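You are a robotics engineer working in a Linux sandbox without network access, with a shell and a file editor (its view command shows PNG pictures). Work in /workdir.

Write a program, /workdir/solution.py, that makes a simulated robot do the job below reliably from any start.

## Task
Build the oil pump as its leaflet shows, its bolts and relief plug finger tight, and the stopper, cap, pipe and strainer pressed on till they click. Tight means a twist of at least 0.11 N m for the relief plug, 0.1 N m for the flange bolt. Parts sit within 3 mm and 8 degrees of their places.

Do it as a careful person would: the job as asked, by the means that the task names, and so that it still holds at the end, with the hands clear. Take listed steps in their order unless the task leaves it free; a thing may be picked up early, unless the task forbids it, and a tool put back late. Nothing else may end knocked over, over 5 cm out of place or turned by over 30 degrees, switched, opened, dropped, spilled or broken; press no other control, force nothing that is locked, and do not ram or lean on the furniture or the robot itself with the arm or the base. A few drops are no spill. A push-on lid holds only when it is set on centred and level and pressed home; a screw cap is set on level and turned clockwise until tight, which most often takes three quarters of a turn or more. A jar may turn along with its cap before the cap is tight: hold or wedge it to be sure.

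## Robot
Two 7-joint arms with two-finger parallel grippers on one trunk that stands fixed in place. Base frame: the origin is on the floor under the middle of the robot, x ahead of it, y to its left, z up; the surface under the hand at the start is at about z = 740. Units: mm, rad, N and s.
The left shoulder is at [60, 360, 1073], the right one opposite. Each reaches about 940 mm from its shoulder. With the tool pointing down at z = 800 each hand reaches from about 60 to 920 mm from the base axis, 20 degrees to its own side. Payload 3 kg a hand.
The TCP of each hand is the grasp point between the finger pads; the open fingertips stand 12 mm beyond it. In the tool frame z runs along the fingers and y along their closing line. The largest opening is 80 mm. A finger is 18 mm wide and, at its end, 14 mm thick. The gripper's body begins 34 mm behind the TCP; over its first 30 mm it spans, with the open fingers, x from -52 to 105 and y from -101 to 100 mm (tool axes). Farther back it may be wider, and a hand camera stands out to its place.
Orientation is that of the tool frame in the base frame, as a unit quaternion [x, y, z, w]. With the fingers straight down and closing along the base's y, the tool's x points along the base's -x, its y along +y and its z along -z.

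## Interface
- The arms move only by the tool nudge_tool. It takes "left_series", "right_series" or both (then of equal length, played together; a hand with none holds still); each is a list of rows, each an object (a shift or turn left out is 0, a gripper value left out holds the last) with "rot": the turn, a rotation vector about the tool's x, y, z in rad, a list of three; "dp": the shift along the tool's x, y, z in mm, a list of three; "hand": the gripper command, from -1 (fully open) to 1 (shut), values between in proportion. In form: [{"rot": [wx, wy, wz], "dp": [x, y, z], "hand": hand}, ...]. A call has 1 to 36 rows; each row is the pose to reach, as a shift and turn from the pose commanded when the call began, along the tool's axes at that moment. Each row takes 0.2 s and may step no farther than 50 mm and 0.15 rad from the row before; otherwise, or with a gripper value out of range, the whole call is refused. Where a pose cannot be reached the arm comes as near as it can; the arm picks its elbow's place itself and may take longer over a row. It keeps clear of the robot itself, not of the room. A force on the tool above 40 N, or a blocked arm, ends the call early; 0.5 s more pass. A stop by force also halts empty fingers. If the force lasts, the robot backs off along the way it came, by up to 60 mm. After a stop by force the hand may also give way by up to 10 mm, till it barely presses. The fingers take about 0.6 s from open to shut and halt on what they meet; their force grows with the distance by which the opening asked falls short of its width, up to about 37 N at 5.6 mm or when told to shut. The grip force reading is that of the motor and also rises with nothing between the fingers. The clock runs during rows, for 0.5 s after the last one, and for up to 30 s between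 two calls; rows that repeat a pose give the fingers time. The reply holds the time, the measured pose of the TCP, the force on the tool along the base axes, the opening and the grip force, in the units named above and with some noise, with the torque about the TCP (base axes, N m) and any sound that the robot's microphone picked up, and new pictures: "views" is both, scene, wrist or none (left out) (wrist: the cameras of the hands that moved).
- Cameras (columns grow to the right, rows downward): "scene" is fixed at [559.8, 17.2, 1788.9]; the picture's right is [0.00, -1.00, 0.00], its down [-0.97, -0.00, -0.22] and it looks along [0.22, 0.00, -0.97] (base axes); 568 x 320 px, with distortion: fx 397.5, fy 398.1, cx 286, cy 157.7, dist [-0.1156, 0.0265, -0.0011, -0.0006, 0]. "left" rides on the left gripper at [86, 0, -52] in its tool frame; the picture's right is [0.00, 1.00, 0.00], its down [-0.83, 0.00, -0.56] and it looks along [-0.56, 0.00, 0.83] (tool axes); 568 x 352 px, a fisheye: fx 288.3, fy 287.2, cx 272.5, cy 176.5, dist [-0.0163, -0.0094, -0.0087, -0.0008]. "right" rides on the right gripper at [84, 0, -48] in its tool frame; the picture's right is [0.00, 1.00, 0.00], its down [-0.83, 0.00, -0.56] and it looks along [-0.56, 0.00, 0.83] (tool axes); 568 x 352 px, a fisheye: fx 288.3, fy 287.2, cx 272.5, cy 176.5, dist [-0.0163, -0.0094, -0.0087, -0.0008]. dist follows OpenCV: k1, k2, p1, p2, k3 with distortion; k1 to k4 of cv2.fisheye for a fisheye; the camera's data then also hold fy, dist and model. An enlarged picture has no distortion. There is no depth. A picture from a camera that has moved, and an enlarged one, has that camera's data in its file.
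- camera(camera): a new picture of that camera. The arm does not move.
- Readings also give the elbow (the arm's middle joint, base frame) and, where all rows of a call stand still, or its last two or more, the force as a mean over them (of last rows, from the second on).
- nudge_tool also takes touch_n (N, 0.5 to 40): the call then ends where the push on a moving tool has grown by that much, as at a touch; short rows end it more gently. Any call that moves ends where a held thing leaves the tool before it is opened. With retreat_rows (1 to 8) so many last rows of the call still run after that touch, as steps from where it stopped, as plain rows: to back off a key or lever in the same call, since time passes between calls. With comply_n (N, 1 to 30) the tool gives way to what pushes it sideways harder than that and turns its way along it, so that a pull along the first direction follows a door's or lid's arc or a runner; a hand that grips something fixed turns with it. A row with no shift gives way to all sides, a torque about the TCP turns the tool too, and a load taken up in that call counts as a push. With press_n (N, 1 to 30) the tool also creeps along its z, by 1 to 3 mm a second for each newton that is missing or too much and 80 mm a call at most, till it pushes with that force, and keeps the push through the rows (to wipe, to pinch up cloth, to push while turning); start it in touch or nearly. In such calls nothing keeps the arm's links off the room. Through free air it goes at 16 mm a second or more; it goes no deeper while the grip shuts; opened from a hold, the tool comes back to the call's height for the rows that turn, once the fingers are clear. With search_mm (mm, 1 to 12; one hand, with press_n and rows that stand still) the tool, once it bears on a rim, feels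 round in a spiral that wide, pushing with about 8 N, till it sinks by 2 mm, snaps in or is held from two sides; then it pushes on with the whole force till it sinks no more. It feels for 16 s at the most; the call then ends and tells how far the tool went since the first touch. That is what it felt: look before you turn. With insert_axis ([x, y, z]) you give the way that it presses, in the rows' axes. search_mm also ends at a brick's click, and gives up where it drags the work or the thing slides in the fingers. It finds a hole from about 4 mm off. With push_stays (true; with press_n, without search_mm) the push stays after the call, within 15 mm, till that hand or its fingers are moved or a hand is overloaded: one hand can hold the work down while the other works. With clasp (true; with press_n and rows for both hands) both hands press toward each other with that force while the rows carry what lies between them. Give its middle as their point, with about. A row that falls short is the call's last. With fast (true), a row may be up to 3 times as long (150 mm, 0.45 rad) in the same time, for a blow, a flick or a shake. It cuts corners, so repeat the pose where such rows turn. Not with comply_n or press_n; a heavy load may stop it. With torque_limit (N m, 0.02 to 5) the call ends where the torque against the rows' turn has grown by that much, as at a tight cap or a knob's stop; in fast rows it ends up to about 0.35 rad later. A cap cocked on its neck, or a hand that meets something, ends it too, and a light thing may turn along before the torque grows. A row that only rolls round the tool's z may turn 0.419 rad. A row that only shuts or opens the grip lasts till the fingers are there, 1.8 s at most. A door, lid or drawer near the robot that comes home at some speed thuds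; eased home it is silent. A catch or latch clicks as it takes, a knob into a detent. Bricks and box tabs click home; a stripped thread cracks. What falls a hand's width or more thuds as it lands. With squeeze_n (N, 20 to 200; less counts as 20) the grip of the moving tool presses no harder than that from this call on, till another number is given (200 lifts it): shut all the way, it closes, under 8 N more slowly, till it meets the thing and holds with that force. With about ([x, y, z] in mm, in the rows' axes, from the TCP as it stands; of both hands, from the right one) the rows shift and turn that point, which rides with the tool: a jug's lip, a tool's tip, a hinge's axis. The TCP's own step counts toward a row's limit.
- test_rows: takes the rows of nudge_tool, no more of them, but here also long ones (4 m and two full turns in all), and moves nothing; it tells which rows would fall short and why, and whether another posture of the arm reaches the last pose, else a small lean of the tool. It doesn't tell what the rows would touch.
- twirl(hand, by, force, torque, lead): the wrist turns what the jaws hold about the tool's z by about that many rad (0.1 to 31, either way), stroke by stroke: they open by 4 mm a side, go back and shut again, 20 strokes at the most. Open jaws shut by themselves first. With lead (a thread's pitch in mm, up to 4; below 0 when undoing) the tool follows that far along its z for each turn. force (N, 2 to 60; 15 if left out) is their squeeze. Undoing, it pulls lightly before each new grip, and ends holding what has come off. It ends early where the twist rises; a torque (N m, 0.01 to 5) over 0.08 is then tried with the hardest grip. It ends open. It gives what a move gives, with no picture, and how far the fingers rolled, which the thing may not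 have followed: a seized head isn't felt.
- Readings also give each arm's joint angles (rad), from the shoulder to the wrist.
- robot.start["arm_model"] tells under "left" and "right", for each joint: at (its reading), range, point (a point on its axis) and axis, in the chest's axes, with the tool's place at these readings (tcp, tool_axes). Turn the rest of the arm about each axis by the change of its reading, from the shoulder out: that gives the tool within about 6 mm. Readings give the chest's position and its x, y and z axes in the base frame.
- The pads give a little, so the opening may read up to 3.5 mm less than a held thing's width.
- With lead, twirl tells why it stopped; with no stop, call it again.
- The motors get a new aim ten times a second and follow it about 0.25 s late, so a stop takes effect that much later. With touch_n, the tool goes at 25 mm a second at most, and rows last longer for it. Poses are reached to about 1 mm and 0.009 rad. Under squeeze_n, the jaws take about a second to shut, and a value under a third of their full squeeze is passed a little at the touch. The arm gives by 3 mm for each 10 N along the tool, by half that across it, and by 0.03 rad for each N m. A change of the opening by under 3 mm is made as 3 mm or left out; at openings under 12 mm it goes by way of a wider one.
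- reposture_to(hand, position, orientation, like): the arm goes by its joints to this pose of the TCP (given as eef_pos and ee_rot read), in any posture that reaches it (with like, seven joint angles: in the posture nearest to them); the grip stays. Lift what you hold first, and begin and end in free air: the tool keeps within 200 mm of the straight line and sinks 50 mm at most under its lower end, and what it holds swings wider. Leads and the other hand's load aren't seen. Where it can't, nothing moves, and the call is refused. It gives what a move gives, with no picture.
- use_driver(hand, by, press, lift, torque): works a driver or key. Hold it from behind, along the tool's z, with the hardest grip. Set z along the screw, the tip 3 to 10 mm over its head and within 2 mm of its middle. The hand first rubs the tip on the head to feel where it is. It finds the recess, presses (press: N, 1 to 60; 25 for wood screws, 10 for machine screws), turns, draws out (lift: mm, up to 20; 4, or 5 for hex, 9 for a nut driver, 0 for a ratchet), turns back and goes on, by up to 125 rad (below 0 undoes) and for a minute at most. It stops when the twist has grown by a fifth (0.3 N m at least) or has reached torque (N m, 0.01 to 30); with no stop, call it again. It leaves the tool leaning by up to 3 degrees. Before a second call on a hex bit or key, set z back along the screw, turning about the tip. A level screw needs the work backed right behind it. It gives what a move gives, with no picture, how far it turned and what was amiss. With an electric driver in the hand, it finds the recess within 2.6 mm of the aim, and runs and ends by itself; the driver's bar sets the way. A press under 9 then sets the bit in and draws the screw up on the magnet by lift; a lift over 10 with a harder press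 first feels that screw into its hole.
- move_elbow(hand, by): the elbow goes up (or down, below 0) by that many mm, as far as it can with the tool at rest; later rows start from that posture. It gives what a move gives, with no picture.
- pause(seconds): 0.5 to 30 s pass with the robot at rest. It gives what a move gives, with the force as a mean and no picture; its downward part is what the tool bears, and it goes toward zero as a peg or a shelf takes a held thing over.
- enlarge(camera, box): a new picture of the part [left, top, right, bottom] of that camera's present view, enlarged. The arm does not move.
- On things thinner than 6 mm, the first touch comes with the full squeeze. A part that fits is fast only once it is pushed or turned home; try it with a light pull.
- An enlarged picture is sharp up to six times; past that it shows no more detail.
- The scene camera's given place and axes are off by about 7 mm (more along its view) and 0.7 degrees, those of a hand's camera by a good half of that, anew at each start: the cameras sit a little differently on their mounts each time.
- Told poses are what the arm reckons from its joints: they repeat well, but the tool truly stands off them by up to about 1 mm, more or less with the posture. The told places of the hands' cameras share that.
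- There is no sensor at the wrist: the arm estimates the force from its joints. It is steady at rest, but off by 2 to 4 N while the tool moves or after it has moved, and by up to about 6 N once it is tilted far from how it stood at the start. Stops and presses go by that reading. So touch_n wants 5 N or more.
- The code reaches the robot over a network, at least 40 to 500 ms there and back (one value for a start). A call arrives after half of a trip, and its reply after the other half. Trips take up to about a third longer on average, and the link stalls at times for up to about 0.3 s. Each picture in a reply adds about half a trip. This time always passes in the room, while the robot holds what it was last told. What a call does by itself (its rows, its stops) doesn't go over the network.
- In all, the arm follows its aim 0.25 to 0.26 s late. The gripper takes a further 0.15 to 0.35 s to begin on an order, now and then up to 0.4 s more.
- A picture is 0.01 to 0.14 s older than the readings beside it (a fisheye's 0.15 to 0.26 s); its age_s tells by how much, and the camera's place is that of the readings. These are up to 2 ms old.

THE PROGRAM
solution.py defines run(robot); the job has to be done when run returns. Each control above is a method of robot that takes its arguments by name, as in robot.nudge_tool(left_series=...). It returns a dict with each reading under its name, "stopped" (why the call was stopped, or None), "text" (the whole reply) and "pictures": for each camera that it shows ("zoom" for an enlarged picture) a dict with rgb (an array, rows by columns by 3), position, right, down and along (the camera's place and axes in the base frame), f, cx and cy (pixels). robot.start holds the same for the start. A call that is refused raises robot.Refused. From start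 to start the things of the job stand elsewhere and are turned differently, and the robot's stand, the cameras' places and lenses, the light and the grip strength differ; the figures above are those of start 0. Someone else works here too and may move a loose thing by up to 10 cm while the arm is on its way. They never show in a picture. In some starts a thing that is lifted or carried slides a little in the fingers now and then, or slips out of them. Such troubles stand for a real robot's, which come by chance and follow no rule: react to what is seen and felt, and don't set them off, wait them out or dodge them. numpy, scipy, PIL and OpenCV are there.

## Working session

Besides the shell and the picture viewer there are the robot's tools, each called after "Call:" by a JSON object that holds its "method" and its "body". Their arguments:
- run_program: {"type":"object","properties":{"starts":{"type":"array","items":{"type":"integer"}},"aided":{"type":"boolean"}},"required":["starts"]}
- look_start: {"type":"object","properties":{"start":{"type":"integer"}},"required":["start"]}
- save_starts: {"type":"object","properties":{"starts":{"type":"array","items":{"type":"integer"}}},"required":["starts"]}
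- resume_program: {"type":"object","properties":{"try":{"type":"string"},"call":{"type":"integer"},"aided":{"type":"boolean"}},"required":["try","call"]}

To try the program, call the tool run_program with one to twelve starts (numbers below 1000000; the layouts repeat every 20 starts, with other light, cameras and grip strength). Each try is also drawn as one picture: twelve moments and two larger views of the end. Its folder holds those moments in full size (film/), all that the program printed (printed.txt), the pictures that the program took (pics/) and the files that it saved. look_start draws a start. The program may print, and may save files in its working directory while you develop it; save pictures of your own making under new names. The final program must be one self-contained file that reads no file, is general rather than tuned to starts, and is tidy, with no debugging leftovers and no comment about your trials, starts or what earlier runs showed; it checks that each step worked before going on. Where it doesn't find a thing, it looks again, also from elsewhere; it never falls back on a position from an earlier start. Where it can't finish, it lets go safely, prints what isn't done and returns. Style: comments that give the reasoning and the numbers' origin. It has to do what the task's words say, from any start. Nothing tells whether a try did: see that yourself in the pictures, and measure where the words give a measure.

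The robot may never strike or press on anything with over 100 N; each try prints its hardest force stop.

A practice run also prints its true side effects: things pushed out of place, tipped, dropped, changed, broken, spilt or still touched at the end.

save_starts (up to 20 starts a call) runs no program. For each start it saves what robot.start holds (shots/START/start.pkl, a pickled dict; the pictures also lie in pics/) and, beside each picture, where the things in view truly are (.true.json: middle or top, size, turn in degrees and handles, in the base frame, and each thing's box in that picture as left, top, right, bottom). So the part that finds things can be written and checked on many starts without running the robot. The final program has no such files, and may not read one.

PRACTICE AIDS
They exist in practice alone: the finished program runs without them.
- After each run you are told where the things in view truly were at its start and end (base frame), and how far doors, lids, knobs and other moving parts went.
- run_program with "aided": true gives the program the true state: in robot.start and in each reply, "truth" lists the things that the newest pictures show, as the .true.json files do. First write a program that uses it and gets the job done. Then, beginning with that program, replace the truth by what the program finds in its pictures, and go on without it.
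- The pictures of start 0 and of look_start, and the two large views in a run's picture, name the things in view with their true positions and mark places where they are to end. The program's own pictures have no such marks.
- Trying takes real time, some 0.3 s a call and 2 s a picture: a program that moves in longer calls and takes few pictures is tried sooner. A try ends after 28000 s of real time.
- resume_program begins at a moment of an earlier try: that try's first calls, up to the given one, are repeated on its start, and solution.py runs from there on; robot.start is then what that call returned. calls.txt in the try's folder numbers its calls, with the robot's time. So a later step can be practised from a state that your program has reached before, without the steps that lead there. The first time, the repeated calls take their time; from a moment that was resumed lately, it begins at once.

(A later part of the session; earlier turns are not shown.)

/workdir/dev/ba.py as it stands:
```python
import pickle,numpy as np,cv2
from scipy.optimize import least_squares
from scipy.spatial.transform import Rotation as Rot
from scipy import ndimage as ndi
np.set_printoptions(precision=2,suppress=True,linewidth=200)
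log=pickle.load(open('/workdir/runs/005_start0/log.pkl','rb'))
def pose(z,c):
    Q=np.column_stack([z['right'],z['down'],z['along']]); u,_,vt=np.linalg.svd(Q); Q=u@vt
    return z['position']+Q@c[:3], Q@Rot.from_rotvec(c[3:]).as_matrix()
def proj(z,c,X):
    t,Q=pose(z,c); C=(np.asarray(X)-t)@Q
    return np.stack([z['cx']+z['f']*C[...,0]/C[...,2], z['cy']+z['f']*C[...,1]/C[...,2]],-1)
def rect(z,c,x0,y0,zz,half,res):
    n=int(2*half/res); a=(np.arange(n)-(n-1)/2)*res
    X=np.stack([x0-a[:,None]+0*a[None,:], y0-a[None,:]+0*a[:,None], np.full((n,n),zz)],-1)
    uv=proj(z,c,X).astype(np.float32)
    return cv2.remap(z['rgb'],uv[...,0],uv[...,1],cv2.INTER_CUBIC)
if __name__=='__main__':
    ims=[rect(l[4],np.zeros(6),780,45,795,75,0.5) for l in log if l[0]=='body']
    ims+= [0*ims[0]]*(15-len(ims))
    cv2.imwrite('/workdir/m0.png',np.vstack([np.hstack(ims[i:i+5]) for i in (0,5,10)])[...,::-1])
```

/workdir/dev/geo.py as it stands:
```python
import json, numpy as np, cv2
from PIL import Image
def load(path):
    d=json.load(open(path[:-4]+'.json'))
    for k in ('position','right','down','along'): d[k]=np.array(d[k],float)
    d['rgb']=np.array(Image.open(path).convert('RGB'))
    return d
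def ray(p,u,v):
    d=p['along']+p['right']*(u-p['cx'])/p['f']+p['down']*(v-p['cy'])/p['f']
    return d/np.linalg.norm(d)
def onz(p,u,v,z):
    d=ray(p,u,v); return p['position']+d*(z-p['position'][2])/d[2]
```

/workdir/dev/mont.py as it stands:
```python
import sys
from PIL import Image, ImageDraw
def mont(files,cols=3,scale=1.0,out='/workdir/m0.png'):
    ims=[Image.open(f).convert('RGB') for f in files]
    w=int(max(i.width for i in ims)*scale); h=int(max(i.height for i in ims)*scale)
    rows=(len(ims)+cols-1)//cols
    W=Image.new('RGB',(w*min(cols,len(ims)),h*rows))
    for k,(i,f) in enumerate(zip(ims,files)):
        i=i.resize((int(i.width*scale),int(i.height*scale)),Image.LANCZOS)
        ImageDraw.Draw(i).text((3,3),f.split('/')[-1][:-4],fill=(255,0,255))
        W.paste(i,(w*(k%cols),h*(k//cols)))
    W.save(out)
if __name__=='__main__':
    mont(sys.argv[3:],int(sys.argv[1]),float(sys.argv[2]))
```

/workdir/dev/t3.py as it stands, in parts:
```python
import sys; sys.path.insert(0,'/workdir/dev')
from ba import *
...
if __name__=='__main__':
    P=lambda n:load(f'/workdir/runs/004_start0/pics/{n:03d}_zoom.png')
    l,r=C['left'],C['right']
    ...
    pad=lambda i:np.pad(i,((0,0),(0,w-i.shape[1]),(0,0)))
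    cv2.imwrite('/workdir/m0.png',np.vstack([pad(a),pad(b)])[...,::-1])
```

```bash
cd /workdir; cat > dev/t4.py <<'E'
import sys; sys.path.insert(0,'/workdir/dev')
from t3 import *
def top(z,c,x0,y0,zz,half,res,grid=10):
    im=rect(z,c,x0,y0,zz,half,res); n=im.shape[0]
    for k in range(-int(half),int(half)+1):
        if k%grid==0:
            r=int(round((n-1)/2-k/res)); cv2.line(im,(0,r),(8,r),(255,255,0),1); cv2.line(im,(r,0),(r,8),(255,255,0),1); cv2.putText(im,str(k),(10,r+4),0,.35,(255,255,0))
    return im
P=lambda n:load(f'/workdir/runs/004_start0/pics/{n:03d}_zoom.png')
l,r=C['left'],C['right']
a=np.hstack([top(log[18][4],r,695,-168,761.5,63,.2),top(log[16][4],r,835,-168,763.3,63,.2),top(log[16][4],r,835,-168,777.3,63,.2)])
b=np.hstack([top(P(6),l,835,318,789.5,23.6,.1,5),top(P(20),r,780,-295,762.3,23.6,.1,5),top(P(15),l,720,240,790.5,11.8,.05,2),top(P(12),l,775,395,779.5,11.8,.05,2)])
w=max(a.shape[1],b.shape[1]); pad=lambda i:np.pad(i,((0,0),(0,w-i.shape[1]),(0,0)))
cv2.imwrite('/workdir/m0.png',np.vstack([pad(a),pad(b)])[...,::-1])
E
python3 dev/t4.py
```

```text
(no output)
```

View /workdir/m0.png

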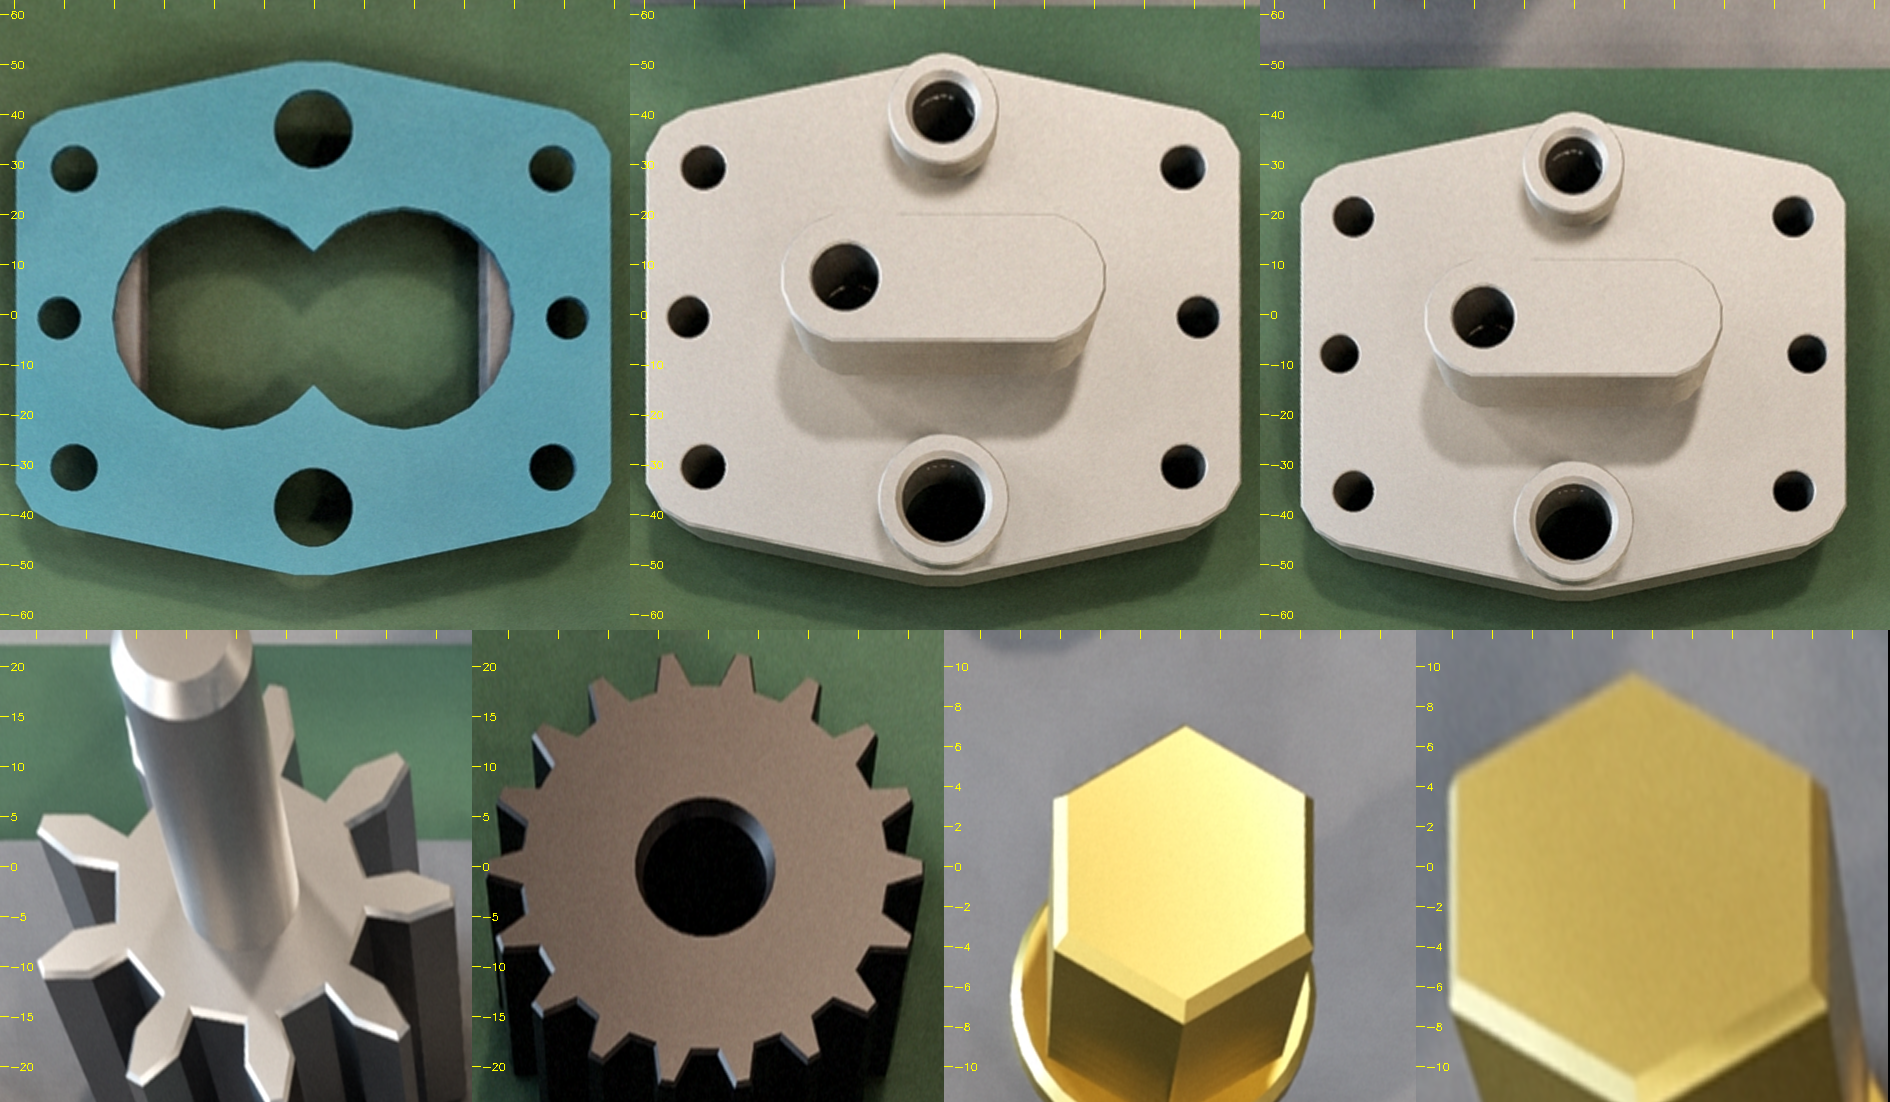

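```bash
mkdir -p /workdir/dev/src; cd /workdir
cat > dev/src/a_head.py <<'E'
"""Builds the gear oil pump in the leaflet's order.

All lengths are in mm, angles in degrees, forces in N.  The kit's dimensions
were measured on enlarged pictures; where things stand is always taken from
the hand cameras, which are first calibrated on the pump body.
"""
from dataclasses import dataclass, field

import cv2
import numpy as np
from scipy.optimize import least_squares
from scipy.spatial.transform import Rotation

UP = np.array([0.0, 0.0, 1.0])


class Trouble(Exception):
    """A step went wrong; the message says how."""


def vec(*values):
    return np.array(values, float)


def unit(v):
    return v / np.maximum(np.linalg.norm(v, axis=-1, keepdims=True), 1e-9)


def about_z(deg):
    return Rotation.from_euler("z", deg, degrees=True).as_matrix()


def wrap(deg, period=360.0):
    return (deg + period / 2) % period - period / 2


@dataclass
class Pose:
    """Where a thing is: the middle of its top, and its axes."""
    at: np.ndarray
    axes: np.ndarray = field(default_factory=lambda: np.eye(3))

    def of(self, points):
        return np.asarray(points, float) @ self.axes.T + self.at

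    def local(self, points):
        return (np.asarray(points, float) - self.at) @ self.axes

    def moved(self, step):
        """Shifted by step[:3] and turned by step[3:] (rad) in base axes."""
        return Pose(self.at + step[:3], Rotation.from_rotvec(step[3:]).as_matrix() @ self.axes)

    @property
    def yaw(self):
        return np.degrees(np.arctan2(self.axes[1, 0], self.axes[0, 0]))

    @property
    def lean(self):
        return np.degrees(np.arccos(np.clip(self.axes[2, 2], -1, 1)))


E
cat > dev/src/b_shapes.py <<'E'
# ------------------------------------------------------------------ shapes
# A shape is a set of edge points with their directions, in a frame whose
# origin is the middle of the thing's top.

def ring(radius, z, centre=(0, 0)):
    a = np.linspace(0, 2 * np.pi, int(np.clip(5 * radius, 24, 60)), endpoint=False)
    c, s = np.cos(a), np.sin(a)
    return np.column_stack([centre[0] + radius * c, centre[1] + radius * s, z + 0 * a, -s, c, 0 * a])


def line(a, b, spacing=1.5):
    a, b = np.asarray(a, float), np.asarray(b, float)
    n = max(1, int(np.linalg.norm(b - a) / spacing))
    share = (np.arange(n)[:, None] + 0.5) / n
    return np.hstack([a + share * (b - a), np.tile(unit(b - a), (n, 1))])


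def loop(corners, z, spacing=1.5):
    pts = [(x, y, z) for x, y in corners]
    return np.vstack([line(a, b, spacing) for a, b in zip(pts, pts[1:] + pts[:1])])


def toothed(count, half_tooth):
    """Outline with one tooth towards -y; half_tooth is (radius, half width), root first."""
    tooth = [(-w, -r) for r, w in half_tooth] + [(w, -r) for r, w in half_tooth[::-1]]
    return np.vstack([np.array(tooth) @ about_z(360 * k / count)[:2, :2].T for k in range(count)])


def hexagon(across_flats):
    """Flats towards +y and -y."""
    a = np.radians(np.arange(0, 360, 60))
    return across_flats / np.sqrt(3) * np.column_stack([np.cos(a), np.sin(a)])


class Turned:
    """A round part: (radius, z) corners from the top down, with an optional
    bore (rim radius, radius) and a prism (outline, top z, bottom z)."""

    def __init__(self, profile, colour, bore=None, prism=None, period=None):
        self.profile = np.array(profile, float)
        self.colour, self.bore, self.prism, self.period = colour, bore, prism, period
        self.length = -self.profile[-1, 1]
        self.radius = self.profile[:, 0].max()
        edges = [ring(r, z) for r, z in profile if not (prism and prism[2] < z <= prism[1])]
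        self.face_z, self.face_radius = 0.0, self.profile[:2, 0].max()
        self.face = [ring(self.profile[0, 0], 0), ring(self.face_radius, 0)]
        if bore:
            edges += [ring(bore[0], 0), ring(bore[1], bore[1] - bore[0])]
        if prism:
            outline, top, bottom = prism
            reach = np.linalg.norm(outline, axis=1)
            self.radius = max(self.radius, reach.max())
            edges += [loop(outline, top), loop(outline, bottom, 3)]
            edges += [line((*p, top), (*p, bottom), 4) for p in outline[reach > reach.max() - 0.1]]
            self.face_z, self.face_radius, self.face = top, reach.min(), [loop(outline, 0)]
            rim = loop(outline, 0, 0.2)
            self.rim = np.arctan2(rim[:, 1], rim[:, 0]), np.hypot(rim[:, 0], rim[:, 1])
        if bore:
            self.face.append(ring(bore[1], 0))
        self.face = np.vstack(self.face)
        self.fixed = np.vstack(edges)
        self.patch = np.vstack([ring(r, 0) for r in np.linspace(
            bore[0] + 0.5 if bore else 2, max(self.face_radius - 1.5, bore[0] + 0.5 if bore else 2), 3)])[:, :3]

    def holds(self, p):
        """Whether points lie more than 0.15 mm inside the material."""
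        r, z = np.hypot(p[..., 0], p[..., 1]) + 0.15, p[..., 2]
        inside = (r < np.interp(-z, -self.profile[:, 1], self.profile[:, 0])) & (z < -0.15) & (z > 0.15 - self.length)
        if self.prism:
            rim = np.interp(np.arctan2(p[..., 1], p[..., 0]), *self.rim, period=2 * np.pi)
            inside |= (r < rim) & (z < self.prism[1] - 0.15) & (z > self.prism[2] + 0.15)
        if self.bore:
            inside &= r - 0.3 > np.maximum(self.bore[1], self.bore[0] + z)
        return inside

    def edges(self, eye):
        """The corners and the flanks' outlines that can be seen from eye."""
        found = [self.fixed]
        for (r, z0), (r1, z1) in zip(self.profile, self.profile[1:]):
            if r == r1 and z0 - z1 > 2 and np.hypot(*eye[:2]) > r:
                side = np.arccos(r / np.hypot(*eye[:2]))
                for a in np.arctan2(eye[1], eye[0]) + vec(-side, side):
                    x, y = r * np.cos(a), r * np.sin(a)
                    found.append(line((x, y, z0), (x, y, z1), max(0.8, (z0 - z1) / 20)))
        e = np.vstack(found)
        sight = e[:, None, :3] + unit(eye - e[:, :3])[:, None] * np.geomspace(0.5, 70, 22)[:, None]
        return e[~self.holds(sight).any(1)]


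class Plate:
    """The body's top, the gasket or the cover: one outline, different holes."""
    period, radius = 180, 66
    _quarter = [(33, 59.5), (38, 57), (41.4, 51.5), (51.4, 4)]
    _half = _quarter + [(x, -y) for x, y in _quarter[::-1]]
    outline = _half + [(-x, y) for x, y in _half[::-1]]

    def __init__(self, colour, length, holes, face_z=0.0, hole_drop=0.0, lobes=0.0, raised=()):
        self.colour, self.length, self.face_z = colour, length, face_z
        flat = [loop(self.outline, face_z, 3)] + [ring(r, face_z - hole_drop, c) for c, r in holes]
        self.fixed = np.vstack(flat + list(raised))
        for y in (-GEAR_OFFSET, GEAR_OFFSET) if lobes else ():
            lobe = ring(lobes, face_z, (0, y))
            flat.append(lobe[lobe[:, 1] * y > 0])
        self.face = np.vstack(flat)
        if not hole_drop:
            self.fixed = np.vstack([self.face] + list(raised))
        self.patch = np.array([(x, y, 0) for x in (-35, -28, 28, 35) for y in (-36, -28, -20, 20, 28, 36)], float)

    def edges(self, eye):
        return self.fixed


# The pump's frame: origin in the middle of the body's top, y from the relief
# tower towards the long gear, x towards the outlet.
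GEAR_OFFSET = 18
BOLT_HOLES = [(-30, 48), (30, -48), (30, 48), (-30, -48)]     # crosswise, as a flange is tightened
DOWEL_HOLES = [(0, -51), (0, 51)]
OUTLET, INLET, TOWER = (38, 0), (-38, 0), (0, -97)
TABLE_Z = 740                                                 # given with the job
MAT, TRAY, RAILS, TOWER_TOP = -50, -36, -42, 18               # levels in the pump's frame


def plate_holes(bolt, dowel, port=None):
    return ([(c, bolt) for c in BOLT_HOLES] + [(c, dowel) for c in DOWEL_HOLES]
            + [(c, port) for c in (OUTLET, INLET) if port])


GEAR_TEETH = toothed(9, [(12.6, 1.7), (17.8, 2.3), (21.4, 0.8)])
BOSS = [(12 * np.cos(a), 12 * np.sin(a) + np.sign(np.sin(a)) * GEAR_OFFSET)
        for a in np.radians(np.r_[0.1:180:22.47, 180.1:360:22.47])]
BODY = Plate("pale", 40, plate_holes(4.2, 4.1, 7.95), hole_drop=0.5, lobes=22.7)
TOWER_SHAPE = Turned([(13.4, 0), (14, -0.6), (14, -14)], "pale", bore=(8.4, 7.2))
GASKET = Plate("cyan", 2, plate_holes(4.7, 4.3, 7.9), lobes=22)
COVER = Plate("pale", 26, plate_holes(4.5, 4.2), face_z=-14,
              raised=[loop(BOSS, 0), ring(6.3, 0, (0, GEAR_OFFSET)), ring(5.9, -11, OUTLET), ring(7.9, -11, INLET)])
COVER.period = 360
LONG_GEAR = Turned([(5, 0), (6, -1), (6, -91), (5, -92)], "pale", prism=(GEAR_TEETH, -62, -82), period=40)
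SHORT_GEAR = Turned([(5, 0), (6, -1), (6, -51), (5, -52)], "pale", prism=(GEAR_TEETH, -22, -42), period=40)
DOWEL = Turned([(3, 0), (4, -1), (4, -20), (3, -21)], "dark")
PLUNGER = Turned([(5.9, 0), (7, -1.1), (7, -21), (6, -22)], "yellow")
SPRING = Turned([(5.6, 0), (6.1, -0.7), (6.1, -22.3), (5.6, -23)], "green", bore=(4.4, 4.2))
PLUG = Turned([(9, 0), (9, -11.9), (11.5, -12), (11.5, -14), (7, -14.1), (7, -20)], "yellow",
              prism=(hexagon(19), -0.4, -12), period=60)
BOLT = Turned([(6, 0), (6, -9.9), (8.5, -10), (8.5, -12), (4, -12.1), (4, -36)], "yellow",
              prism=(hexagon(13), -0.4, -10), period=60)
STOPPER = Turned([(7.9, 0), (9, -1.1), (9, -12), (5.8, -12.1), (5.8, -19)], "red")
COLLAR = Turned([(10.4, 0), (11, -0.6), (11, -10)], "yellow", bore=(7.2, 6.2))
SPROCKET = Turned([(18, 0), (18, -11)], "dark", bore=(7.1, 6.2),
                  prism=(toothed(18, [(18.2, 1.8), (21.7, 0.7)]), 0, -11), period=20)
CAP = Turned([(9, 0), (10, -1), (10, -14)], "yellow")
PIPE = Turned([(6.6, 0), (7.7, -1.1), (7.7, -57), (10.5, -57.1), (10.5, -59.5), (7.7, -59.6), (7.7, -68)],
              "pale", bore=(5.3, 5.2))
STRAINER = Turned([(21.3, 0), (22.5, -1.2), (22.5, -15), (12.4, -15.1), (12.4, -22)], "pale")


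E
cat > dev/src/c_vision.py <<'E'
# ------------------------------------------------------------------ vision

def ramp(value, low, high):
    return np.clip((value - low) / (high - low), 0, 1)


def colour_share(rgb, colour):
    """How well pixels (0 to 255) pass for one of the kit's colours, 0 to 1."""
    hue, sat, val = np.moveaxis(cv2.cvtColor(np.float32(rgb) / 255, cv2.COLOR_RGB2HSV), -1, 0)
    if colour == "pale":
        return ramp(sat, 0.38, 0.25) * ramp(val, 0.15, 0.3)
    if colour == "dark":
        return ramp(val, 0.65, 0.4) * ramp(sat * val, 0.2, 0.12)
    middle, width = {"red": (0, 18), "yellow": (46, 20), "green": (135, 30), "cyan": (190, 18)}[colour]
    return ramp(abs(wrap(hue - middle)), width + 10, width) * ramp(sat, 0.18, 0.32)


class View:
    """One picture; fix corrects the told camera (shift, then turn, in its own axes)."""

    def __init__(self, picture, fix):
        self.picture = picture
        u, _, vt = np.linalg.svd(np.column_stack([picture[k] for k in ("right", "down", "along")]))
        self.told = Pose(np.array(picture["position"], float), u @ vt)
        self.rgb = np.float32(picture["rgb"])
        self.soft = cv2.GaussianBlur(self.rgb, (0, 0), 0.8)
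        self.correct(fix)

    def correct(self, fix):
        self.camera = Pose(self.told.of(fix[:3]), self.told.axes @ Rotation.from_rotvec(fix[3:]).as_matrix())
        return self

    def pixels(self, points):
        return lens(self.picture, self.camera.local(points))

    def shows(self, px, margin=1):
        return ((px > margin) & (px < np.array(self.rgb.shape[1::-1]) - 1 - margin)).all(-1)

    def sample(self, px, image=None):
        px = np.float32(px)
        return cv2.remap(self.soft if image is None else image, px[..., 0], px[..., 1],
                         cv2.INTER_LINEAR, borderMode=cv2.BORDER_REPLICATE)

    def per_mm(self, point):
        return self.picture["f"] / np.linalg.norm(point - self.camera.at)

    def plan(self, corner, size, z):
        """The picture laid onto a level plane: one pixel a mm, rows along x."""
        x, y = np.meshgrid(corner[0] + np.arange(size[0]), corner[1] + np.arange(size[1]), indexing="ij")
        px = self.pixels(np.stack([x, y, np.full(x.shape, z)], -1))
        blur = 0.35 * self.per_mm(vec(x.mean(), y.mean(), z))
        return self.sample(px, cv2.GaussianBlur(self.rgb, (0, 0), blur)), self.shows(px)

    def seek_edges(self, edges, reach):
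        """Looks across each edge point (base frame) for the nearest strong change of colour.
        Gives where it lies, the direction of the search and whether there is one."""
        px = self.pixels(edges[:, :3])
        along = unit(self.pixels(edges[:, :3] + 0.1 * edges[:, 3:]) - px)
        across = along[:, ::-1] * (-1, 1)
        steps = np.arange(-reach - 1, reach + 1.1, 0.5)
        track = px[:, None] + steps[:, None] * across[:, None]
        strips = [self.sample(track + k * along[:, None]) for k in (-1, 0, 1)]
        mean = sum(strips) / 3
        slope = np.linalg.norm(mean[:, 2:] - mean[:, :-2], axis=2)
        sideways = np.linalg.norm(strips[2] - strips[0], axis=2)[:, 2:-2] / 2
        a, b, c, steps = slope[:, :-2], slope[:, 1:-1], slope[:, 2:], steps[2:-2]
        # An edge is a peak of the slope, above the grain, that runs within 30 degrees of the model's.
        peak = (b >= a) & (b >= c) & (b > 4) & (sideways < 0.6 * b)
        row, k = np.arange(len(px)), np.argmax(peak * b * np.exp(-1.5 * (steps / reach) ** 2), 1)
        a, b, c = a[row, k], b[row, k], c[row, k]
        offset = steps[k] + 0.25 * (a - c) / np.minimum(a - 2 * b + c, -1e-3)
        found = peak[row, k] & self.shows(px, reach)
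        return px + (offset * found)[:, None] * across, across, found


def lens(picture, local):
    """Pixels of points in the camera's axes, for a fisheye or an enlarged picture."""
    if picture.get("model") == "fisheye":
        r = np.maximum(np.hypot(local[..., 0], local[..., 1]), 1e-6)
        angle = np.minimum(np.arctan2(r, local[..., 2]), 1.3)
        scale = angle * np.polyval([*picture["dist"][3::-1], 1], angle ** 2) / r
    else:
        scale = 1 / np.maximum(local[..., 2], 1)
    focal = vec(picture["f"], picture.get("fy", picture["f"]))
    return local[..., :2] * scale[..., None] * focal + (picture["cx"], picture["cy"])


def scan(view, shape, middle, half, tops, yaws, count=1):
    """Slides the outline of the shape's main face, standing upright with its top at one of
    the heights tops, over a square.  Gives the best places as (score, pose)."""
    pad = int(shape.radius) + 4
    corner, size = np.round(middle[:2]) - half - pad, [2 * (half + pad) + 1] * 2
    stencils = []
    for yaw in yaws:
        turn, stencil = about_z(yaw)[:2, :2], np.zeros((2 * pad + 1, 2 * pad + 1, 3), np.float32)
        d = shape.face[:, 3:5] @ turn.T
        doubled = np.column_stack([d[:, 1] ** 2 - d[:, 0] ** 2, -2 * d[:, 0] * d[:, 1], 0 * d[:, 0]])
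        np.add.at(stencil, tuple(np.round(shape.face[:, :2] @ turn.T + pad).astype(int).T), doubled / len(d))
        np.add.at(stencil, tuple(np.round(shape.patch[:, :2] @ turn.T + pad).astype(int).T),
                  vec(0, 0, 0.4 / len(shape.patch)))
        stencils.append(stencil)
    scores = []
    for top in tops:
        plan, seen = view.plan(corner, size, top + shape.face_z)
        gx, gy = np.gradient(plan, axis=(0, 1))
        xx, yy, xy = (cv2.GaussianBlur(g.sum(2), (0, 0), 0.7) for g in (gx * gx, gy * gy, gx * gy))
        # Edge directions as doubled angles, so that light on dark counts like dark on light.
        layers = np.dstack([(xx - yy) / (xx + yy + 150), 2 * xy / (xx + yy + 150), colour_share(plan, shape.colour)])
        layers = np.float32(layers * seen[..., None])
        scores += [cv2.matchTemplate(layers, s, cv2.TM_CCORR) for s in stencils]
    best, which = np.max(scores, 0), np.argmax(scores, 0)
    places = []
    for _ in range(count):
        i, j = np.unravel_index(np.argmax(best), best.shape)
        top, yaw = divmod(which[i, j], len(yaws))
        places.append((best[i, j], Pose(vec(*(corner + pad + (i, j)), tops[top]), about_z(yaws[yaw]))))
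        cv2.circle(best, (int(j), int(i)), max(8, int(shape.radius)), -1, -1)
    return places


def visible(view, shape, pose, floor):
    """The shape's edges in the base frame, without those sunk below floor."""
    e = shape.edges(pose.local(view.camera.at))
    e = np.hstack([pose.of(e[:, :3]), e[:, 3:] @ pose.axes.T])
    return e[e[:, 2] > floor - 0.3]


def fit(views, shape, pose, free, floor=-np.inf, reaches=(2.0, 1.2, 0.7, 0.4)):
    """Moves the shape onto the edges of the pictures.  free lists the coordinates that may
    change (0 to 2 shifts, 3 to 5 turns); reaches are the search widths in mm.
    Gives the pose and the share of the shape's edges that the pictures bear out."""
    basis = np.diag([1, 1, 1, *[1 / shape.radius] * 3])[list(free)]
    for reach in reaches:
        pairs = []
        for view in views:
            e = visible(view, shape, pose, floor)
            seen, across, found = view.seek_edges(e, max(1.5, reach * view.per_mm(pose.at)))
            pairs.append((view, pose.local(e[found, :3]), seen[found], across[found]))

        def misses(x):
            now = pose.moved(x @ basis)
            return np.concatenate([((v.pixels(now.of(p)) - seen) * across).sum(1) / v.per_mm(pose.at)
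                                   for v, p, seen, across in pairs] + [0.05 * x])
        pose = pose.moved(least_squares(misses, np.zeros(len(basis)), loss="cauchy", f_scale=reach / 3,
                                        max_nfev=12).x @ basis)
    return pose, support(views, shape, pose, floor)


def support(views, shape, pose, floor=-np.inf):
    """Share of the edges that lie within 0.3 mm (0.7 pixels at least) of one in the pictures."""
    hits = []
    for view in views:
        e = visible(view, shape, pose, floor)
        near = max(0.7, 0.3 * view.per_mm(pose.at))
        seen, _, found = view.seek_edges(e, near + 1)
        hits.append(found & (np.linalg.norm(seen - view.pixels(e[:, :3]), axis=1) < near))
    hits = np.concatenate(hits)
    return hits.mean() if len(hits) else 0.0


E
cat > dev/src/d_arm.py <<'E'
# ------------------------------------------------------------------ arms

def attitude(yaw, tilt):
    """Tool axes: fingers down, the camera looking towards yaw, then the fingertips swung
    that way by tilt.  The pads stay vertical, so upright parts can be held at any tilt."""
    return about_z(yaw) @ Rotation.from_euler("y", -tilt, degrees=True).as_matrix() @ np.diag([-1.0, 1, -1])


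FINGERTIP = 12          # beyond the TCP
FINGER_HALF_WIDTH = 9


def hand_boxes(gap):
    """The hand as boxes (low corner, high corner) in tool axes, for y >= 0."""
    g = gap / 2
    return np.array([
        [(-9, g, -8), (9, g + 14, 12)],                 # finger
        [(-10.5, g + 4, -20), (10.5, g + 21, -8)],      # its crank
        [(-10.5, g + 10, -34), (10.5, g + 26, -20)],
        [(-18, 0, -100), (18, 101, -34)],               # body
        [(-52, 0, -100), (-18, 18, -44)],               # box on its back
        [(62, 0, -90), (118, 17, -28)],                 # camera, at the lowest that it is mounted
    ], float)


class Arm:
    def __init__(self, robot, side):
        self.robot, self.side, self.yaw = robot, side, 0.0
        self.outward = 1 if side == "left" else -1
        self.read(robot.start)
        self.wide = robot.start["pictures"][side]
        told = View(self.wide, np.zeros(6)).told
        self.mount = Pose(self.tool.local(told.at), self.tool.axes.T @ told.axes)
        self.fix = np.zeros(6)
        self.pump = None        # the pump's pose as this arm's camera and joints measure it
        model = robot.start["arm_model"][side]
        shoulder, elbow, wrist, last = np.array(model["point"])[[1, 3, 5, 6]]
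        self.shoulder = shoulder + robot.start["chest position"]
        self.stretch = np.linalg.norm(elbow - shoulder) + np.linalg.norm(wrist - elbow)
        self.wrist_aside = np.linalg.norm(np.cross(wrist - last, model["axis"][6]))
        self.wrist_back = abs((wrist - model["tcp"]) @ model["axis"][6])

    def read(self, reply):
        get = lambda name: reply[f"{self.side}_{name}"]
        self.tool = Pose(np.array(get("eef_pos"), float), Rotation.from_quat(get("ee_rot")).as_matrix())
        self.gap, self.force, self.torque = get("finger_gap"), np.array(get("wrist_force")), np.array(get("torque"))
        axes = self.tool.axes
        self.yaw += wrap(np.degrees(np.arctan2(-axes[0, 1], axes[1, 1])) - self.yaw)
        self.tilt = np.degrees(np.arctan2(axes[:, 2] @ about_z(self.yaw)[:, 0], -axes[2, 2]))
        self.reply = reply
        return reply

    @property
    def at(self):
        return self.tool.at.copy()

    def bearing(self, point):
        return np.degrees(np.arctan2(*(point - self.shoulder)[1::-1]))

    def spare_reach(self, at, yaw, tilt):
        """How far the arm is from being stretched; negative where the wrist can't turn so far."""
        if not -105 < self.outward * (self.bearing(at) - yaw) < 190:      # the last joint's range, less 15 degrees
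            return -1.0
        along = attitude(yaw, tilt)[:, 2]
        v = at - self.wrist_back * along - self.shoulder
        return self.stretch - np.hypot(np.linalg.norm(np.cross(v, along)) - self.wrist_aside, v @ along)

    def row(self, at, yaw, tilt, **more):
        turn = Rotation.from_matrix(self.tool.axes.T @ attitude(yaw, tilt)).as_rotvec()
        return dict(dp=self.tool.local(at).tolist(), rot=turn.tolist(), **more)

    def send(self, rows, **options):
        return self.read(self.robot.nudge_tool(**{f"{self.side}_series": rows}, **options))

    def move(self, at=None, yaw=None, tilt=None, gap=None, step=40, wait=0, **options):
        """A straight move at step mm a row.  Gives why it was stopped, or None."""
        now = lambda: np.r_[self.tool.at, self.yaw, self.tilt]
        goal = np.r_[self.at if at is None else at, self.yaw if yaw is None else yaw,
                     self.tilt if tilt is None else tilt]
        grip = {} if gap is None else dict(hand=float(np.clip(1 - gap / 40, -1, 1)))
        while True:
            start = now()
            way = goal - start
            n = int(max(np.linalg.norm(way[:3]) / step, np.hypot(*way[3:]) / 7.8)) + 1
            # Long turns take several calls: a rotation vector is ambiguous near half a turn.
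            sent = min(n, 36 - wait if abs(way[3]) < 150 else 18)
            poses = [start + way * min(k, sent) / n for k in range(1, sent + wait + 1)]
            reply = self.send([self.row(p[:3], p[3], p[4], **grip) for p in poses], **options)
            if reply["stopped"] or sent == n or "out of reach" in reply["text"]:
                return reply["stopped"]

    def go(self, at=None, yaw=None, tilt=None, **options):
        """A move through free air that has to arrive."""
        goal = self.at if at is None else np.array(at, float)
        for _ in range(2):
            stopped = self.move(goal, yaw, tilt, **options)
            if not stopped and np.linalg.norm(self.at - goal) < 6:
                return
        raise Trouble(f"the {self.side} hand didn't get to {np.round(goal)}: {stopped or 'out of reach'}")

    def trim(self, at, yaw, tilt, tolerance=0.3):
        """Small corrections until the tool stands within the tolerance.  Friction in the joints
        leaves it some 0.3 mm off its aim at random, so only part of each error is taken up."""
        for attempt in range(7):
            miss = at - self.at
            turn = Rotation.from_matrix(self.tool.axes.T @ attitude(yaw, tilt)).as_rotvec()
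            if np.hypot(*miss[:2]) < tolerance and abs(miss[2]) < 2 * tolerance and np.linalg.norm(turn) < 0.006:
                return
            gain = 0.9 if np.linalg.norm(miss) > 1.5 else 0.6
            self.send([dict(dp=(gain * miss @ self.tool.axes).tolist(), rot=(0.6 * turn).tolist())])
            tolerance += 0.02

    def grip(self, gap, **options):
        row = dict(hand=float(np.clip(1 - gap / 40, -1, 1)))
        self.send([row, row], **options)

    def look(self):
        return View(self.robot.camera(camera=self.side)["pictures"][self.side], self.fix)

    def zoom(self, point, half):
        """An enlarged picture of what lies within half (mm) of point."""
        camera = Pose(self.tool.of(self.mount.of(self.fix[:3])),
                      self.tool.axes @ self.mount.axes @ Rotation.from_rotvec(self.fix[3:]).as_matrix())
        local = camera.local(point)
        size = np.array(self.wide["rgb"].shape[1::-1])
        reach = np.clip(self.wide["f"] * half / np.linalg.norm(local), 30, 170)
        middle = np.clip(lens(self.wide, local), reach, size - reach)
        box = [int(v) for v in (*(middle - reach), *(middle + reach))]
        return View(self.robot.enlarge(camera=self.side, box=box)["pictures"]["zoom"], self.fix)


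E
cat > dev/src/e_calib.py <<'E'
# ------------------------------------------------------------------ calibration

def find_body(arm):
    """Searches the table for the body's top.  The camera may sit 15 mm off along its view,
    which makes the top seem that much higher or lower."""
    tops = TABLE_Z + 62 + np.arange(-24, 25, 8)
    for x, y in ((650, 100), (650, 250), (600, 0), (480, 200)):
        arm.go(vec(x, y * arm.outward, 1020), 0, 0, wait=2)
        view = arm.look()
        places = scan(view, BODY, vec(x + 60, y * arm.outward - 50 * arm.outward), 220, tops,
                      np.arange(-90, 90, 4.0), 3)
        share, pose = max(((s, p) for p, s in (fit([view], BODY, p, (0, 1, 2, 5), reaches=(3, 2, 1.5))
                                              for _, p in places)), key=lambda f: f[0])
        if share > 0.55:
            return pose
    raise Trouble("the pump body isn't in sight")


def calibrate(arm, rough):
    """Finds the camera's true mounting and the pump's pose together, from pictures of the
    body's top with the hand turned (for the offset across the tool) and tilted (along it)."""
    bearing = arm.bearing(rough.at)
    near = rough.at - about_z(bearing)[:, 0] * max(20, np.hypot(*(rough.at - arm.shoulder)[:2]) - 780)
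    sightings, pose = [], rough
    for turn, tilt, ahead in ((0, 0, 0), (-75, 0, 0), (0, 25, 60), (0, -15, -30), (75, 0, 0), (150, 0, 0)):
        yaw = bearing - arm.outward * turn
        arm.go(near + about_z(bearing)[:, 0] * ahead + UP * (90 + tilt), yaw, tilt, wait=4)
        view = arm.zoom(pose.at, 82)
        (_, pose), = scan(view, BODY, rough.at, 30, rough.at[2] + np.arange(-39, 40, 3), rough.yaw + vec(-2, 0, 2))
        seen, share = fit([view], BODY, pose, range(6), reaches=(2.5, 1.5, 1, 0.7))
        if share > 0.55:
            edges = visible(view, BODY, seen, -np.inf)
            px, across, found = view.seek_edges(edges, 3)
            sightings.append((view, seen.local(edges[found, :3]), px[found], across[found]))
        pose = rough
    if len(sightings) < 5:
        raise Trouble(f"the {arm.side} camera doesn't show the pump body clearly")

    def misses(x):
        pump = Pose(x[6:9], about_z(x[9]))
        return np.concatenate([((v.correct(x[:6]).pixels(pump.of(p)) - px) * across).sum(1)
                               for v, p, px, across in sightings])
    x = np.r_[arm.fix, rough.at, rough.yaw]
    for loss in ("soft_l1", "cauchy"):
        result = least_squares(misses, x, loss=loss, x_scale=[1, 1, 1, 0.01, 0.01, 0.01, 1, 1, 1, 1])
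        x = result.x
    if np.median(abs(result.fun)) > 1:
        raise Trouble(f"the {arm.side} camera's pictures of the pump body disagree")
    arm.fix, arm.pump = x[:6], Pose(x[6:9], about_z(x[9]))
    # The top is the same both ways round: the relief tower tells the ends apart.
    view = arm.look()
    ends = [Pose(arm.pump.at, about_z(x[9] + turn)) for turn in (0, 180)]
    arm.pump = max(ends, key=lambda end: support([view], TOWER_SHAPE, Pose(end.of((*TOWER, TOWER_TOP)))))
    DEBUG("calib", arm.side, arm.fix[:3], np.degrees(arm.fix[3:]), arm.pump.at, arm.pump.yaw, len(sightings), np.median(abs(result.fun)))


E
cat > dev/dbg.py <<'E'

# ---- development only
import pickle, time, os
np.set_printoptions(precision=2, suppress=True, linewidth=200)
_out = open("out.txt", "w") if os.path.exists("solution.py") and os.getcwd() != "/workdir" else None
def DEBUG(*a):
    print(*[round(float(x), 2) if isinstance(x, (float, np.floating)) else x for x in a], file=_out, flush=True)
E
cat > dev/x_collect.py <<'E'
def run(robot):
    L, R = Arm(robot, "left"), Arm(robot, "right")
    D = {}
    R.go(vec(600, -330, 1000), 0, 0)
    t=time.time(); rough = find_body(L); DEBUG("rough", rough.at, rough.yaw, time.time()-t)
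    calibrate(L, rough)
    L.go(vec(760, 315, 950), 0, 0, wait=3); D["tray"] = L.look().picture; D["trayzoom"] = L.zoom(vec(755,315,775),130).picture
    for n, p in dict(long=(835,240,848), short=(835,318,808), pipe=(835,395,827), dowel=(775,344,781), plunger=(775,240,782), spring=(775,292,783), plug=(775,395,780), bolt=(720,240,791), stopper=(720,395,778)).items():
        if not FULL and n not in ("short","dowel","bolt","plunger"): continue
        p = vec(*p)
        L.go(vec(p[0]+(25 if p[0]>800 else 55), p[1], max(p[2]+60,872)), 0, 8, wait=3); D[n+"1"] = L.zoom(p-UP*10, 55 if p[0]>800 else 25).picture
        if FULL:
            L.go(vec(p[0], p[1], max(p[2]+24,825 if n!="short" else 835)), 0, 0, wait=3); D[n+"2"] = L.zoom(p-UP*15, 55 if p[0]>800 else 22).picture
            L.go(L.at*(1,1,0)+UP*880)
    L.go(vec(600, 330, 1000), 0, 0)
    calibrate(R, L.pump)
    R.go(vec(760, -240, 950), 0, 0, wait=3); D["mat"] = R.look().picture
    for n, p in dict(collar=(850,-272,762), cap=(850,-326,766), sprocket=(780,-295,763), strainer=(695,-295,774), cover=(835,-168,778), gasket=(695,-168,762)).items():
        if not FULL and n not in ("collar","sprocket","cover"): continue
        p = vec(*p); h = 75 if n in ("cover","gasket") else 32
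        R.go(vec(min(p[0]+55,880), p[1], p[2]+80), 0, 14, wait=3); D[n+"1"] = R.zoom(p-UP*5, h).picture
        if FULL:
            R.go(vec(p[0], p[1], p[2]+30), 0, 8, wait=3); D[n+"2"] = R.zoom(p-UP*5, h).picture
            R.go(R.at*(1,1,0)+UP*850)
    pickle.dump((D, dict(left=(L.fix, L.pump.at), right=(R.fix, R.pump.at))), open("data.pkl", "wb"))
FULL = True
E
cat > dev/build.sh <<'E'
#!/bin/bash
# usage: build.sh [extra dev files]
cd /workdir; cat dev/src/*.py dev/dbg.py "$@" > solution.py; cat dev/src/*.py dev/dbg.py > dev/sol.py; python3 -c "import ast;ast.parse(open('solution.py').read())"
E
chmod +x dev/build.sh; dev/build.sh dev/x_collect.py; python3 - <<'E'
import sys; sys.path.insert(0,'/workdir/dev')
from sol import *
from geo import load
v=View(load('/workdir/runs/003_start0/pics/014_left.png'),np.zeros(6))
t=time.time(); pl=scan(v,BODY,vec(720,50),220,802+np.arange(-24,25,8),np.arange(-90,90,4.),3); print(time.time()-t)
for s,p in pl:
    q,sh=fit([v],BODY,p,(0,1,2,5),reaches=(3,2,1.5)); print(s,p.at,p.yaw,q.at,q.yaw,sh)
E
```

```text
8.370660305023193
1.2436166 [773.  51. 810.] 2.0 [772.49  51.33 810.61] 0.3568543387233454 0.9595375722543352
0.77965695 [ 824. -162.  778.] 2.0 [ 826.36 -165.72  775.18] 0.627266273501313 0.6647398843930635
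0.5858508 [ 795. -100.  818.] -2.0 [793.36 -96.28 818.3 ] 1.0924237811437283 0.1907514450867052
```

```bash
cd /workdir; ls dev dev/src runs; wc -l solution.py; tail -5 solution.py
```

```text
dev:
ba.py
base0.py
build.sh
cal5.pkl
dbg.py
geo.py
mont.py
sol.py
src
t1.py
t2.py
t3.py
t4.py
x_collect.py

dev/src:
a_head.py
b_shapes.py
c_vision.py
d_arm.py
e_calib.py

runs:
002_start0
003_start0
004_start0
005_start0
006_start15
007_start15
008_start0
009_start0
596 solution.py
        if FULL:
            R.go(vec(p[0], p[1], p[2]+30), 0, 8, wait=3); D[n+"2"] = R.zoom(p-UP*5, h).picture
            R.go(R.at*(1,1,0)+UP*850)
    pickle.dump((D, dict(left=(L.fix, L.pump.at), right=(R.fix, R.pump.at))), open("data.pkl", "wb"))
FULL = True
```

Call:
{"method": "run_program", "body": {"starts": [2]}}

```text
start 2: the program ran to its end; ended at 152 s after 112 calls; force stops 0; side effects: none; picture: runs/010_start2/film.png
truly, at the start (base frame, mm): long shafted gear middle [835.0, 239.0, 802.0], turned -90.0 degrees; short shafted gear middle [835.0, 317.0, 782.0], turned -90.0 degrees; dowel pin middle [775.0, 344.0, 770.0], turned -90.0 degrees; dowel pin middle [720.0, 344.0, 770.0], turned -90.0 degrees; relief plunger middle [775.0, 240.0, 771.0], turned -90.0 degrees; relief spring middle [775.0, 292.0, 771.0], turned -90.0 degrees; pump gasket middle [695.0, -168.0, 761.0], turned -90.0 degrees; pump cover middle [835.0, -168.0, 765.0], turned -90.0 degrees; shaft collar middle [850.0, -272.0, 757.0], turned -90.0 degrees; drive sprocket middle [780.0, -295.0, 757.0], turned -90.0 degrees; relief plug middle [775.0, 395.0, 770.0], turned -90.0 degrees; flange bolt middle [720.0, 240.0, 773.0], turned -90.0 degrees; flange bolt middle [720.0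, 292.0, 773.0], turned -90.0 degrees; flange bolt middle [668.0, 240.0, 773.0], turned -90.0 degrees; flange bolt middle [668.0, 292.0, 773.0], turned -90.0 degrees; outlet stopper middle [720.0, 395.0, 768.0], turned -90.0 degrees
truly, at the end (base frame, mm): long shafted gear middle [835.0, 239.0, 802.0], turned -90.0 degrees; short shafted gear middle [835.0, 317.0, 782.0], turned -90.0 degrees; dowel pin middle [775.0, 344.0, 770.0], turned -90.0 degrees; dowel pin middle [720.0, 344.0, 770.0], turned -90.0 degrees; relief plunger middle [775.0, 240.0, 771.0], turned -90.0 degrees; relief spring middle [775.0, 292.0, 771.0], turned -90.0 degrees; pump gasket middle [695.0, -168.0, 761.0], turned -90.0 degrees; pump cover middle [835.0, -168.0, 765.0], turned -90.0 degrees; shaft collar middle [850.0, -272.0, 757.0], turned -90.0 degrees; drive sprocket middle [780.0, -295.0, 757.0], turned -90.0 degrees; relief plug middle [775.0, 395.0, 770.0], turned -90.0 degrees; flange bolt middle [720.0, 240.0, 773.0], turned -90.0 degrees; flange bolt middle [720.0, 292.0, 773.0], turned -90.0 degrees; flange bolt middle [668.0, 240.0, 773.0], turned -90.0 degrees; flange bolt middle [668.0, 292.0, 773.0], turned -90.0 degrees; outlet stopper middle [720.0, 395.0, 768.0], turned -90.0 degrees
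```

```bash
cd /workdir; cat runs/010_start2/out.txt; cat > dev/t5.py <<'E'
import sys; sys.path.insert(0,'/workdir/dev')
from sol import *
D,C=pickle.load(open(sys.argv[1]+'/data.pkl','rb'))
S=dict(long=(LONG_GEAR,835,240,848),short=(SHORT_GEAR,835,318,808),pipe=(PIPE,835,395,827),dowel=(DOWEL,775,344,781),plunger=(PLUNGER,775,240,782),spring=(SPRING,775,292,783),plug=(PLUG,775,395,780),bolt=(BOLT,720,240,791),stopper=(STOPPER,720,395,778),collar=(COLLAR,850,-272,762),cap=(CAP,850,-326,766),sprocket=(SPROCKET,780,-295,763),strainer=(STRAINER,695,-295,774),cover=(COVER,835,-168,778),gasket=(GASKET,695,-168,762))
def draw(v,sh,p,floor,size=330):
    im=v.picture['rgb'].copy(); e=visible(v,sh,p,floor); px=v.pixels(e[:,:3])
    lo=px.min(0)-12; hi=px.max(0)+12; s=size/(hi-lo).max()
    im=cv2.warpAffine(im,np.array([[s,0,-lo[0]*s],[0,s,-lo[1]*s]]),(size,size),flags=cv2.INTER_CUBIC)
    for q in (px-lo)*s: cv2.circle(im,(int(q[0]*16),int(q[1]*16)),14,(255,0,255),-1,cv2.LINE_AA,4)
    return im
ims=[]
for n,(sh,x,y,z) in S.items():
    fix=C['left' if y>0 else 'right'][0]; V=[View(D[n+k],fix) for k in '12']; floor=766 if y>0 else 752
    yaws=np.arange(-min(sh.period,20)/2,min(sh.period,20)/2,4.) if sh.period else [0]
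    (s,p),=scan(V[0],sh,vec(x,y),8,z+vec(-2,0,2),yaws)
    p1,s1=fit(V[:1],sh,Pose(vec(*p.at[:2],z),p.axes),(0,1,5) if sh.period else (0,1),floor)
    p,s2=fit(V,sh,p1,(0,1,2,5) if sh.period else (0,1,2),floor)
    print(n,round(s,2),p1.at-(x,y,z),round(s1,2),p.at-(x,y,z),round(p.yaw,1),round(s2,2))
    ims.append(draw(V[1],sh,p,floor))
cv2.imwrite('/workdir/m0.png',np.vstack([np.hstack(ims[i:i+5]) for i in (0,5,10)])[...,::-1])
E
python3 dev/t5.py runs/010_start2
```

```text
rough [776.7   53.42 801.59] -0.26 17.32
calib left [-2.57  3.82 -1.01] [ 0.23 -0.18  0.03] [780.14  49.79 801.83] -0.08 6 0.31
calib right [  0.62   1.83 -10.82] [0.21 0.11 0.3 ] [780.36  49.5  801.9 ] -0.05 6 0.27
long 0.88 [ 0.43 -0.31  0.  ] 0.6 [-0.32 -0.36  1.99] 0.2 0.64
short 0.87 [ 0.6  -0.18  0.  ] 0.55 [-0.58 -0.27  2.46] 0.1 0.62
pipe 1.23 [ 0.66 -0.52  0.  ] 0.69 [ 0.87 -0.56 -0.22] 0.0 0.73
dowel 0.84 [-3.6  -0.38  0.  ] 0.29 [-3.43 -0.47 -0.47] 0.0 0.38
plunger 1.15 [ 0.36 -0.07  0.  ] 1.0 [ 0.28 -0.18  0.27] 0.0 0.98
spring 1.2 [ 0.   -0.36  0.  ] 0.74 [ 0.18 -0.3  -0.4 ] 0.0 0.75
plug 1.09 [ 0.54 -0.33  0.  ] 0.83 [ 0.53 -0.35  0.07] -0.0 0.84
bolt 1.0 [ 0.76 -0.03  0.  ] 0.89 [ 1.21 -0.5  -0.73] -3.3 0.6
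stopper 1.21 [ 0.48 -0.43  0.  ] 0.97 [ 0.27 -0.38  0.92] 0.0 0.99
collar 1.3 [ 0.47 -0.41  0.  ] 0.95 [-0.12 -0.49  0.98] 0.0 0.93
cap 1.25 [-0.09 -1.48  0.  ] 0.94 [-0.6  -1.46  1.  ] 0.0 0.65
sprocket 0.76 [ 0.02 -0.71  0.  ] 0.7 [-0.45 -0.51  0.9 ] -0.2 0.77
strainer 1.13 [-3.92 -0.42  0.  ] 0.76 [-3.9  -0.42 -0.08] 0.0 0.56
cover 1.08 [ 0.04 -0.48  0.  ] 0.75 [-0.02 -0.5  -0.07] -0.1 0.78
gasket 0.95 [ 0.37 -0.38  0.  ] 0.56 [ 0.14 -0.57  0.13] -0.1 0.68
```

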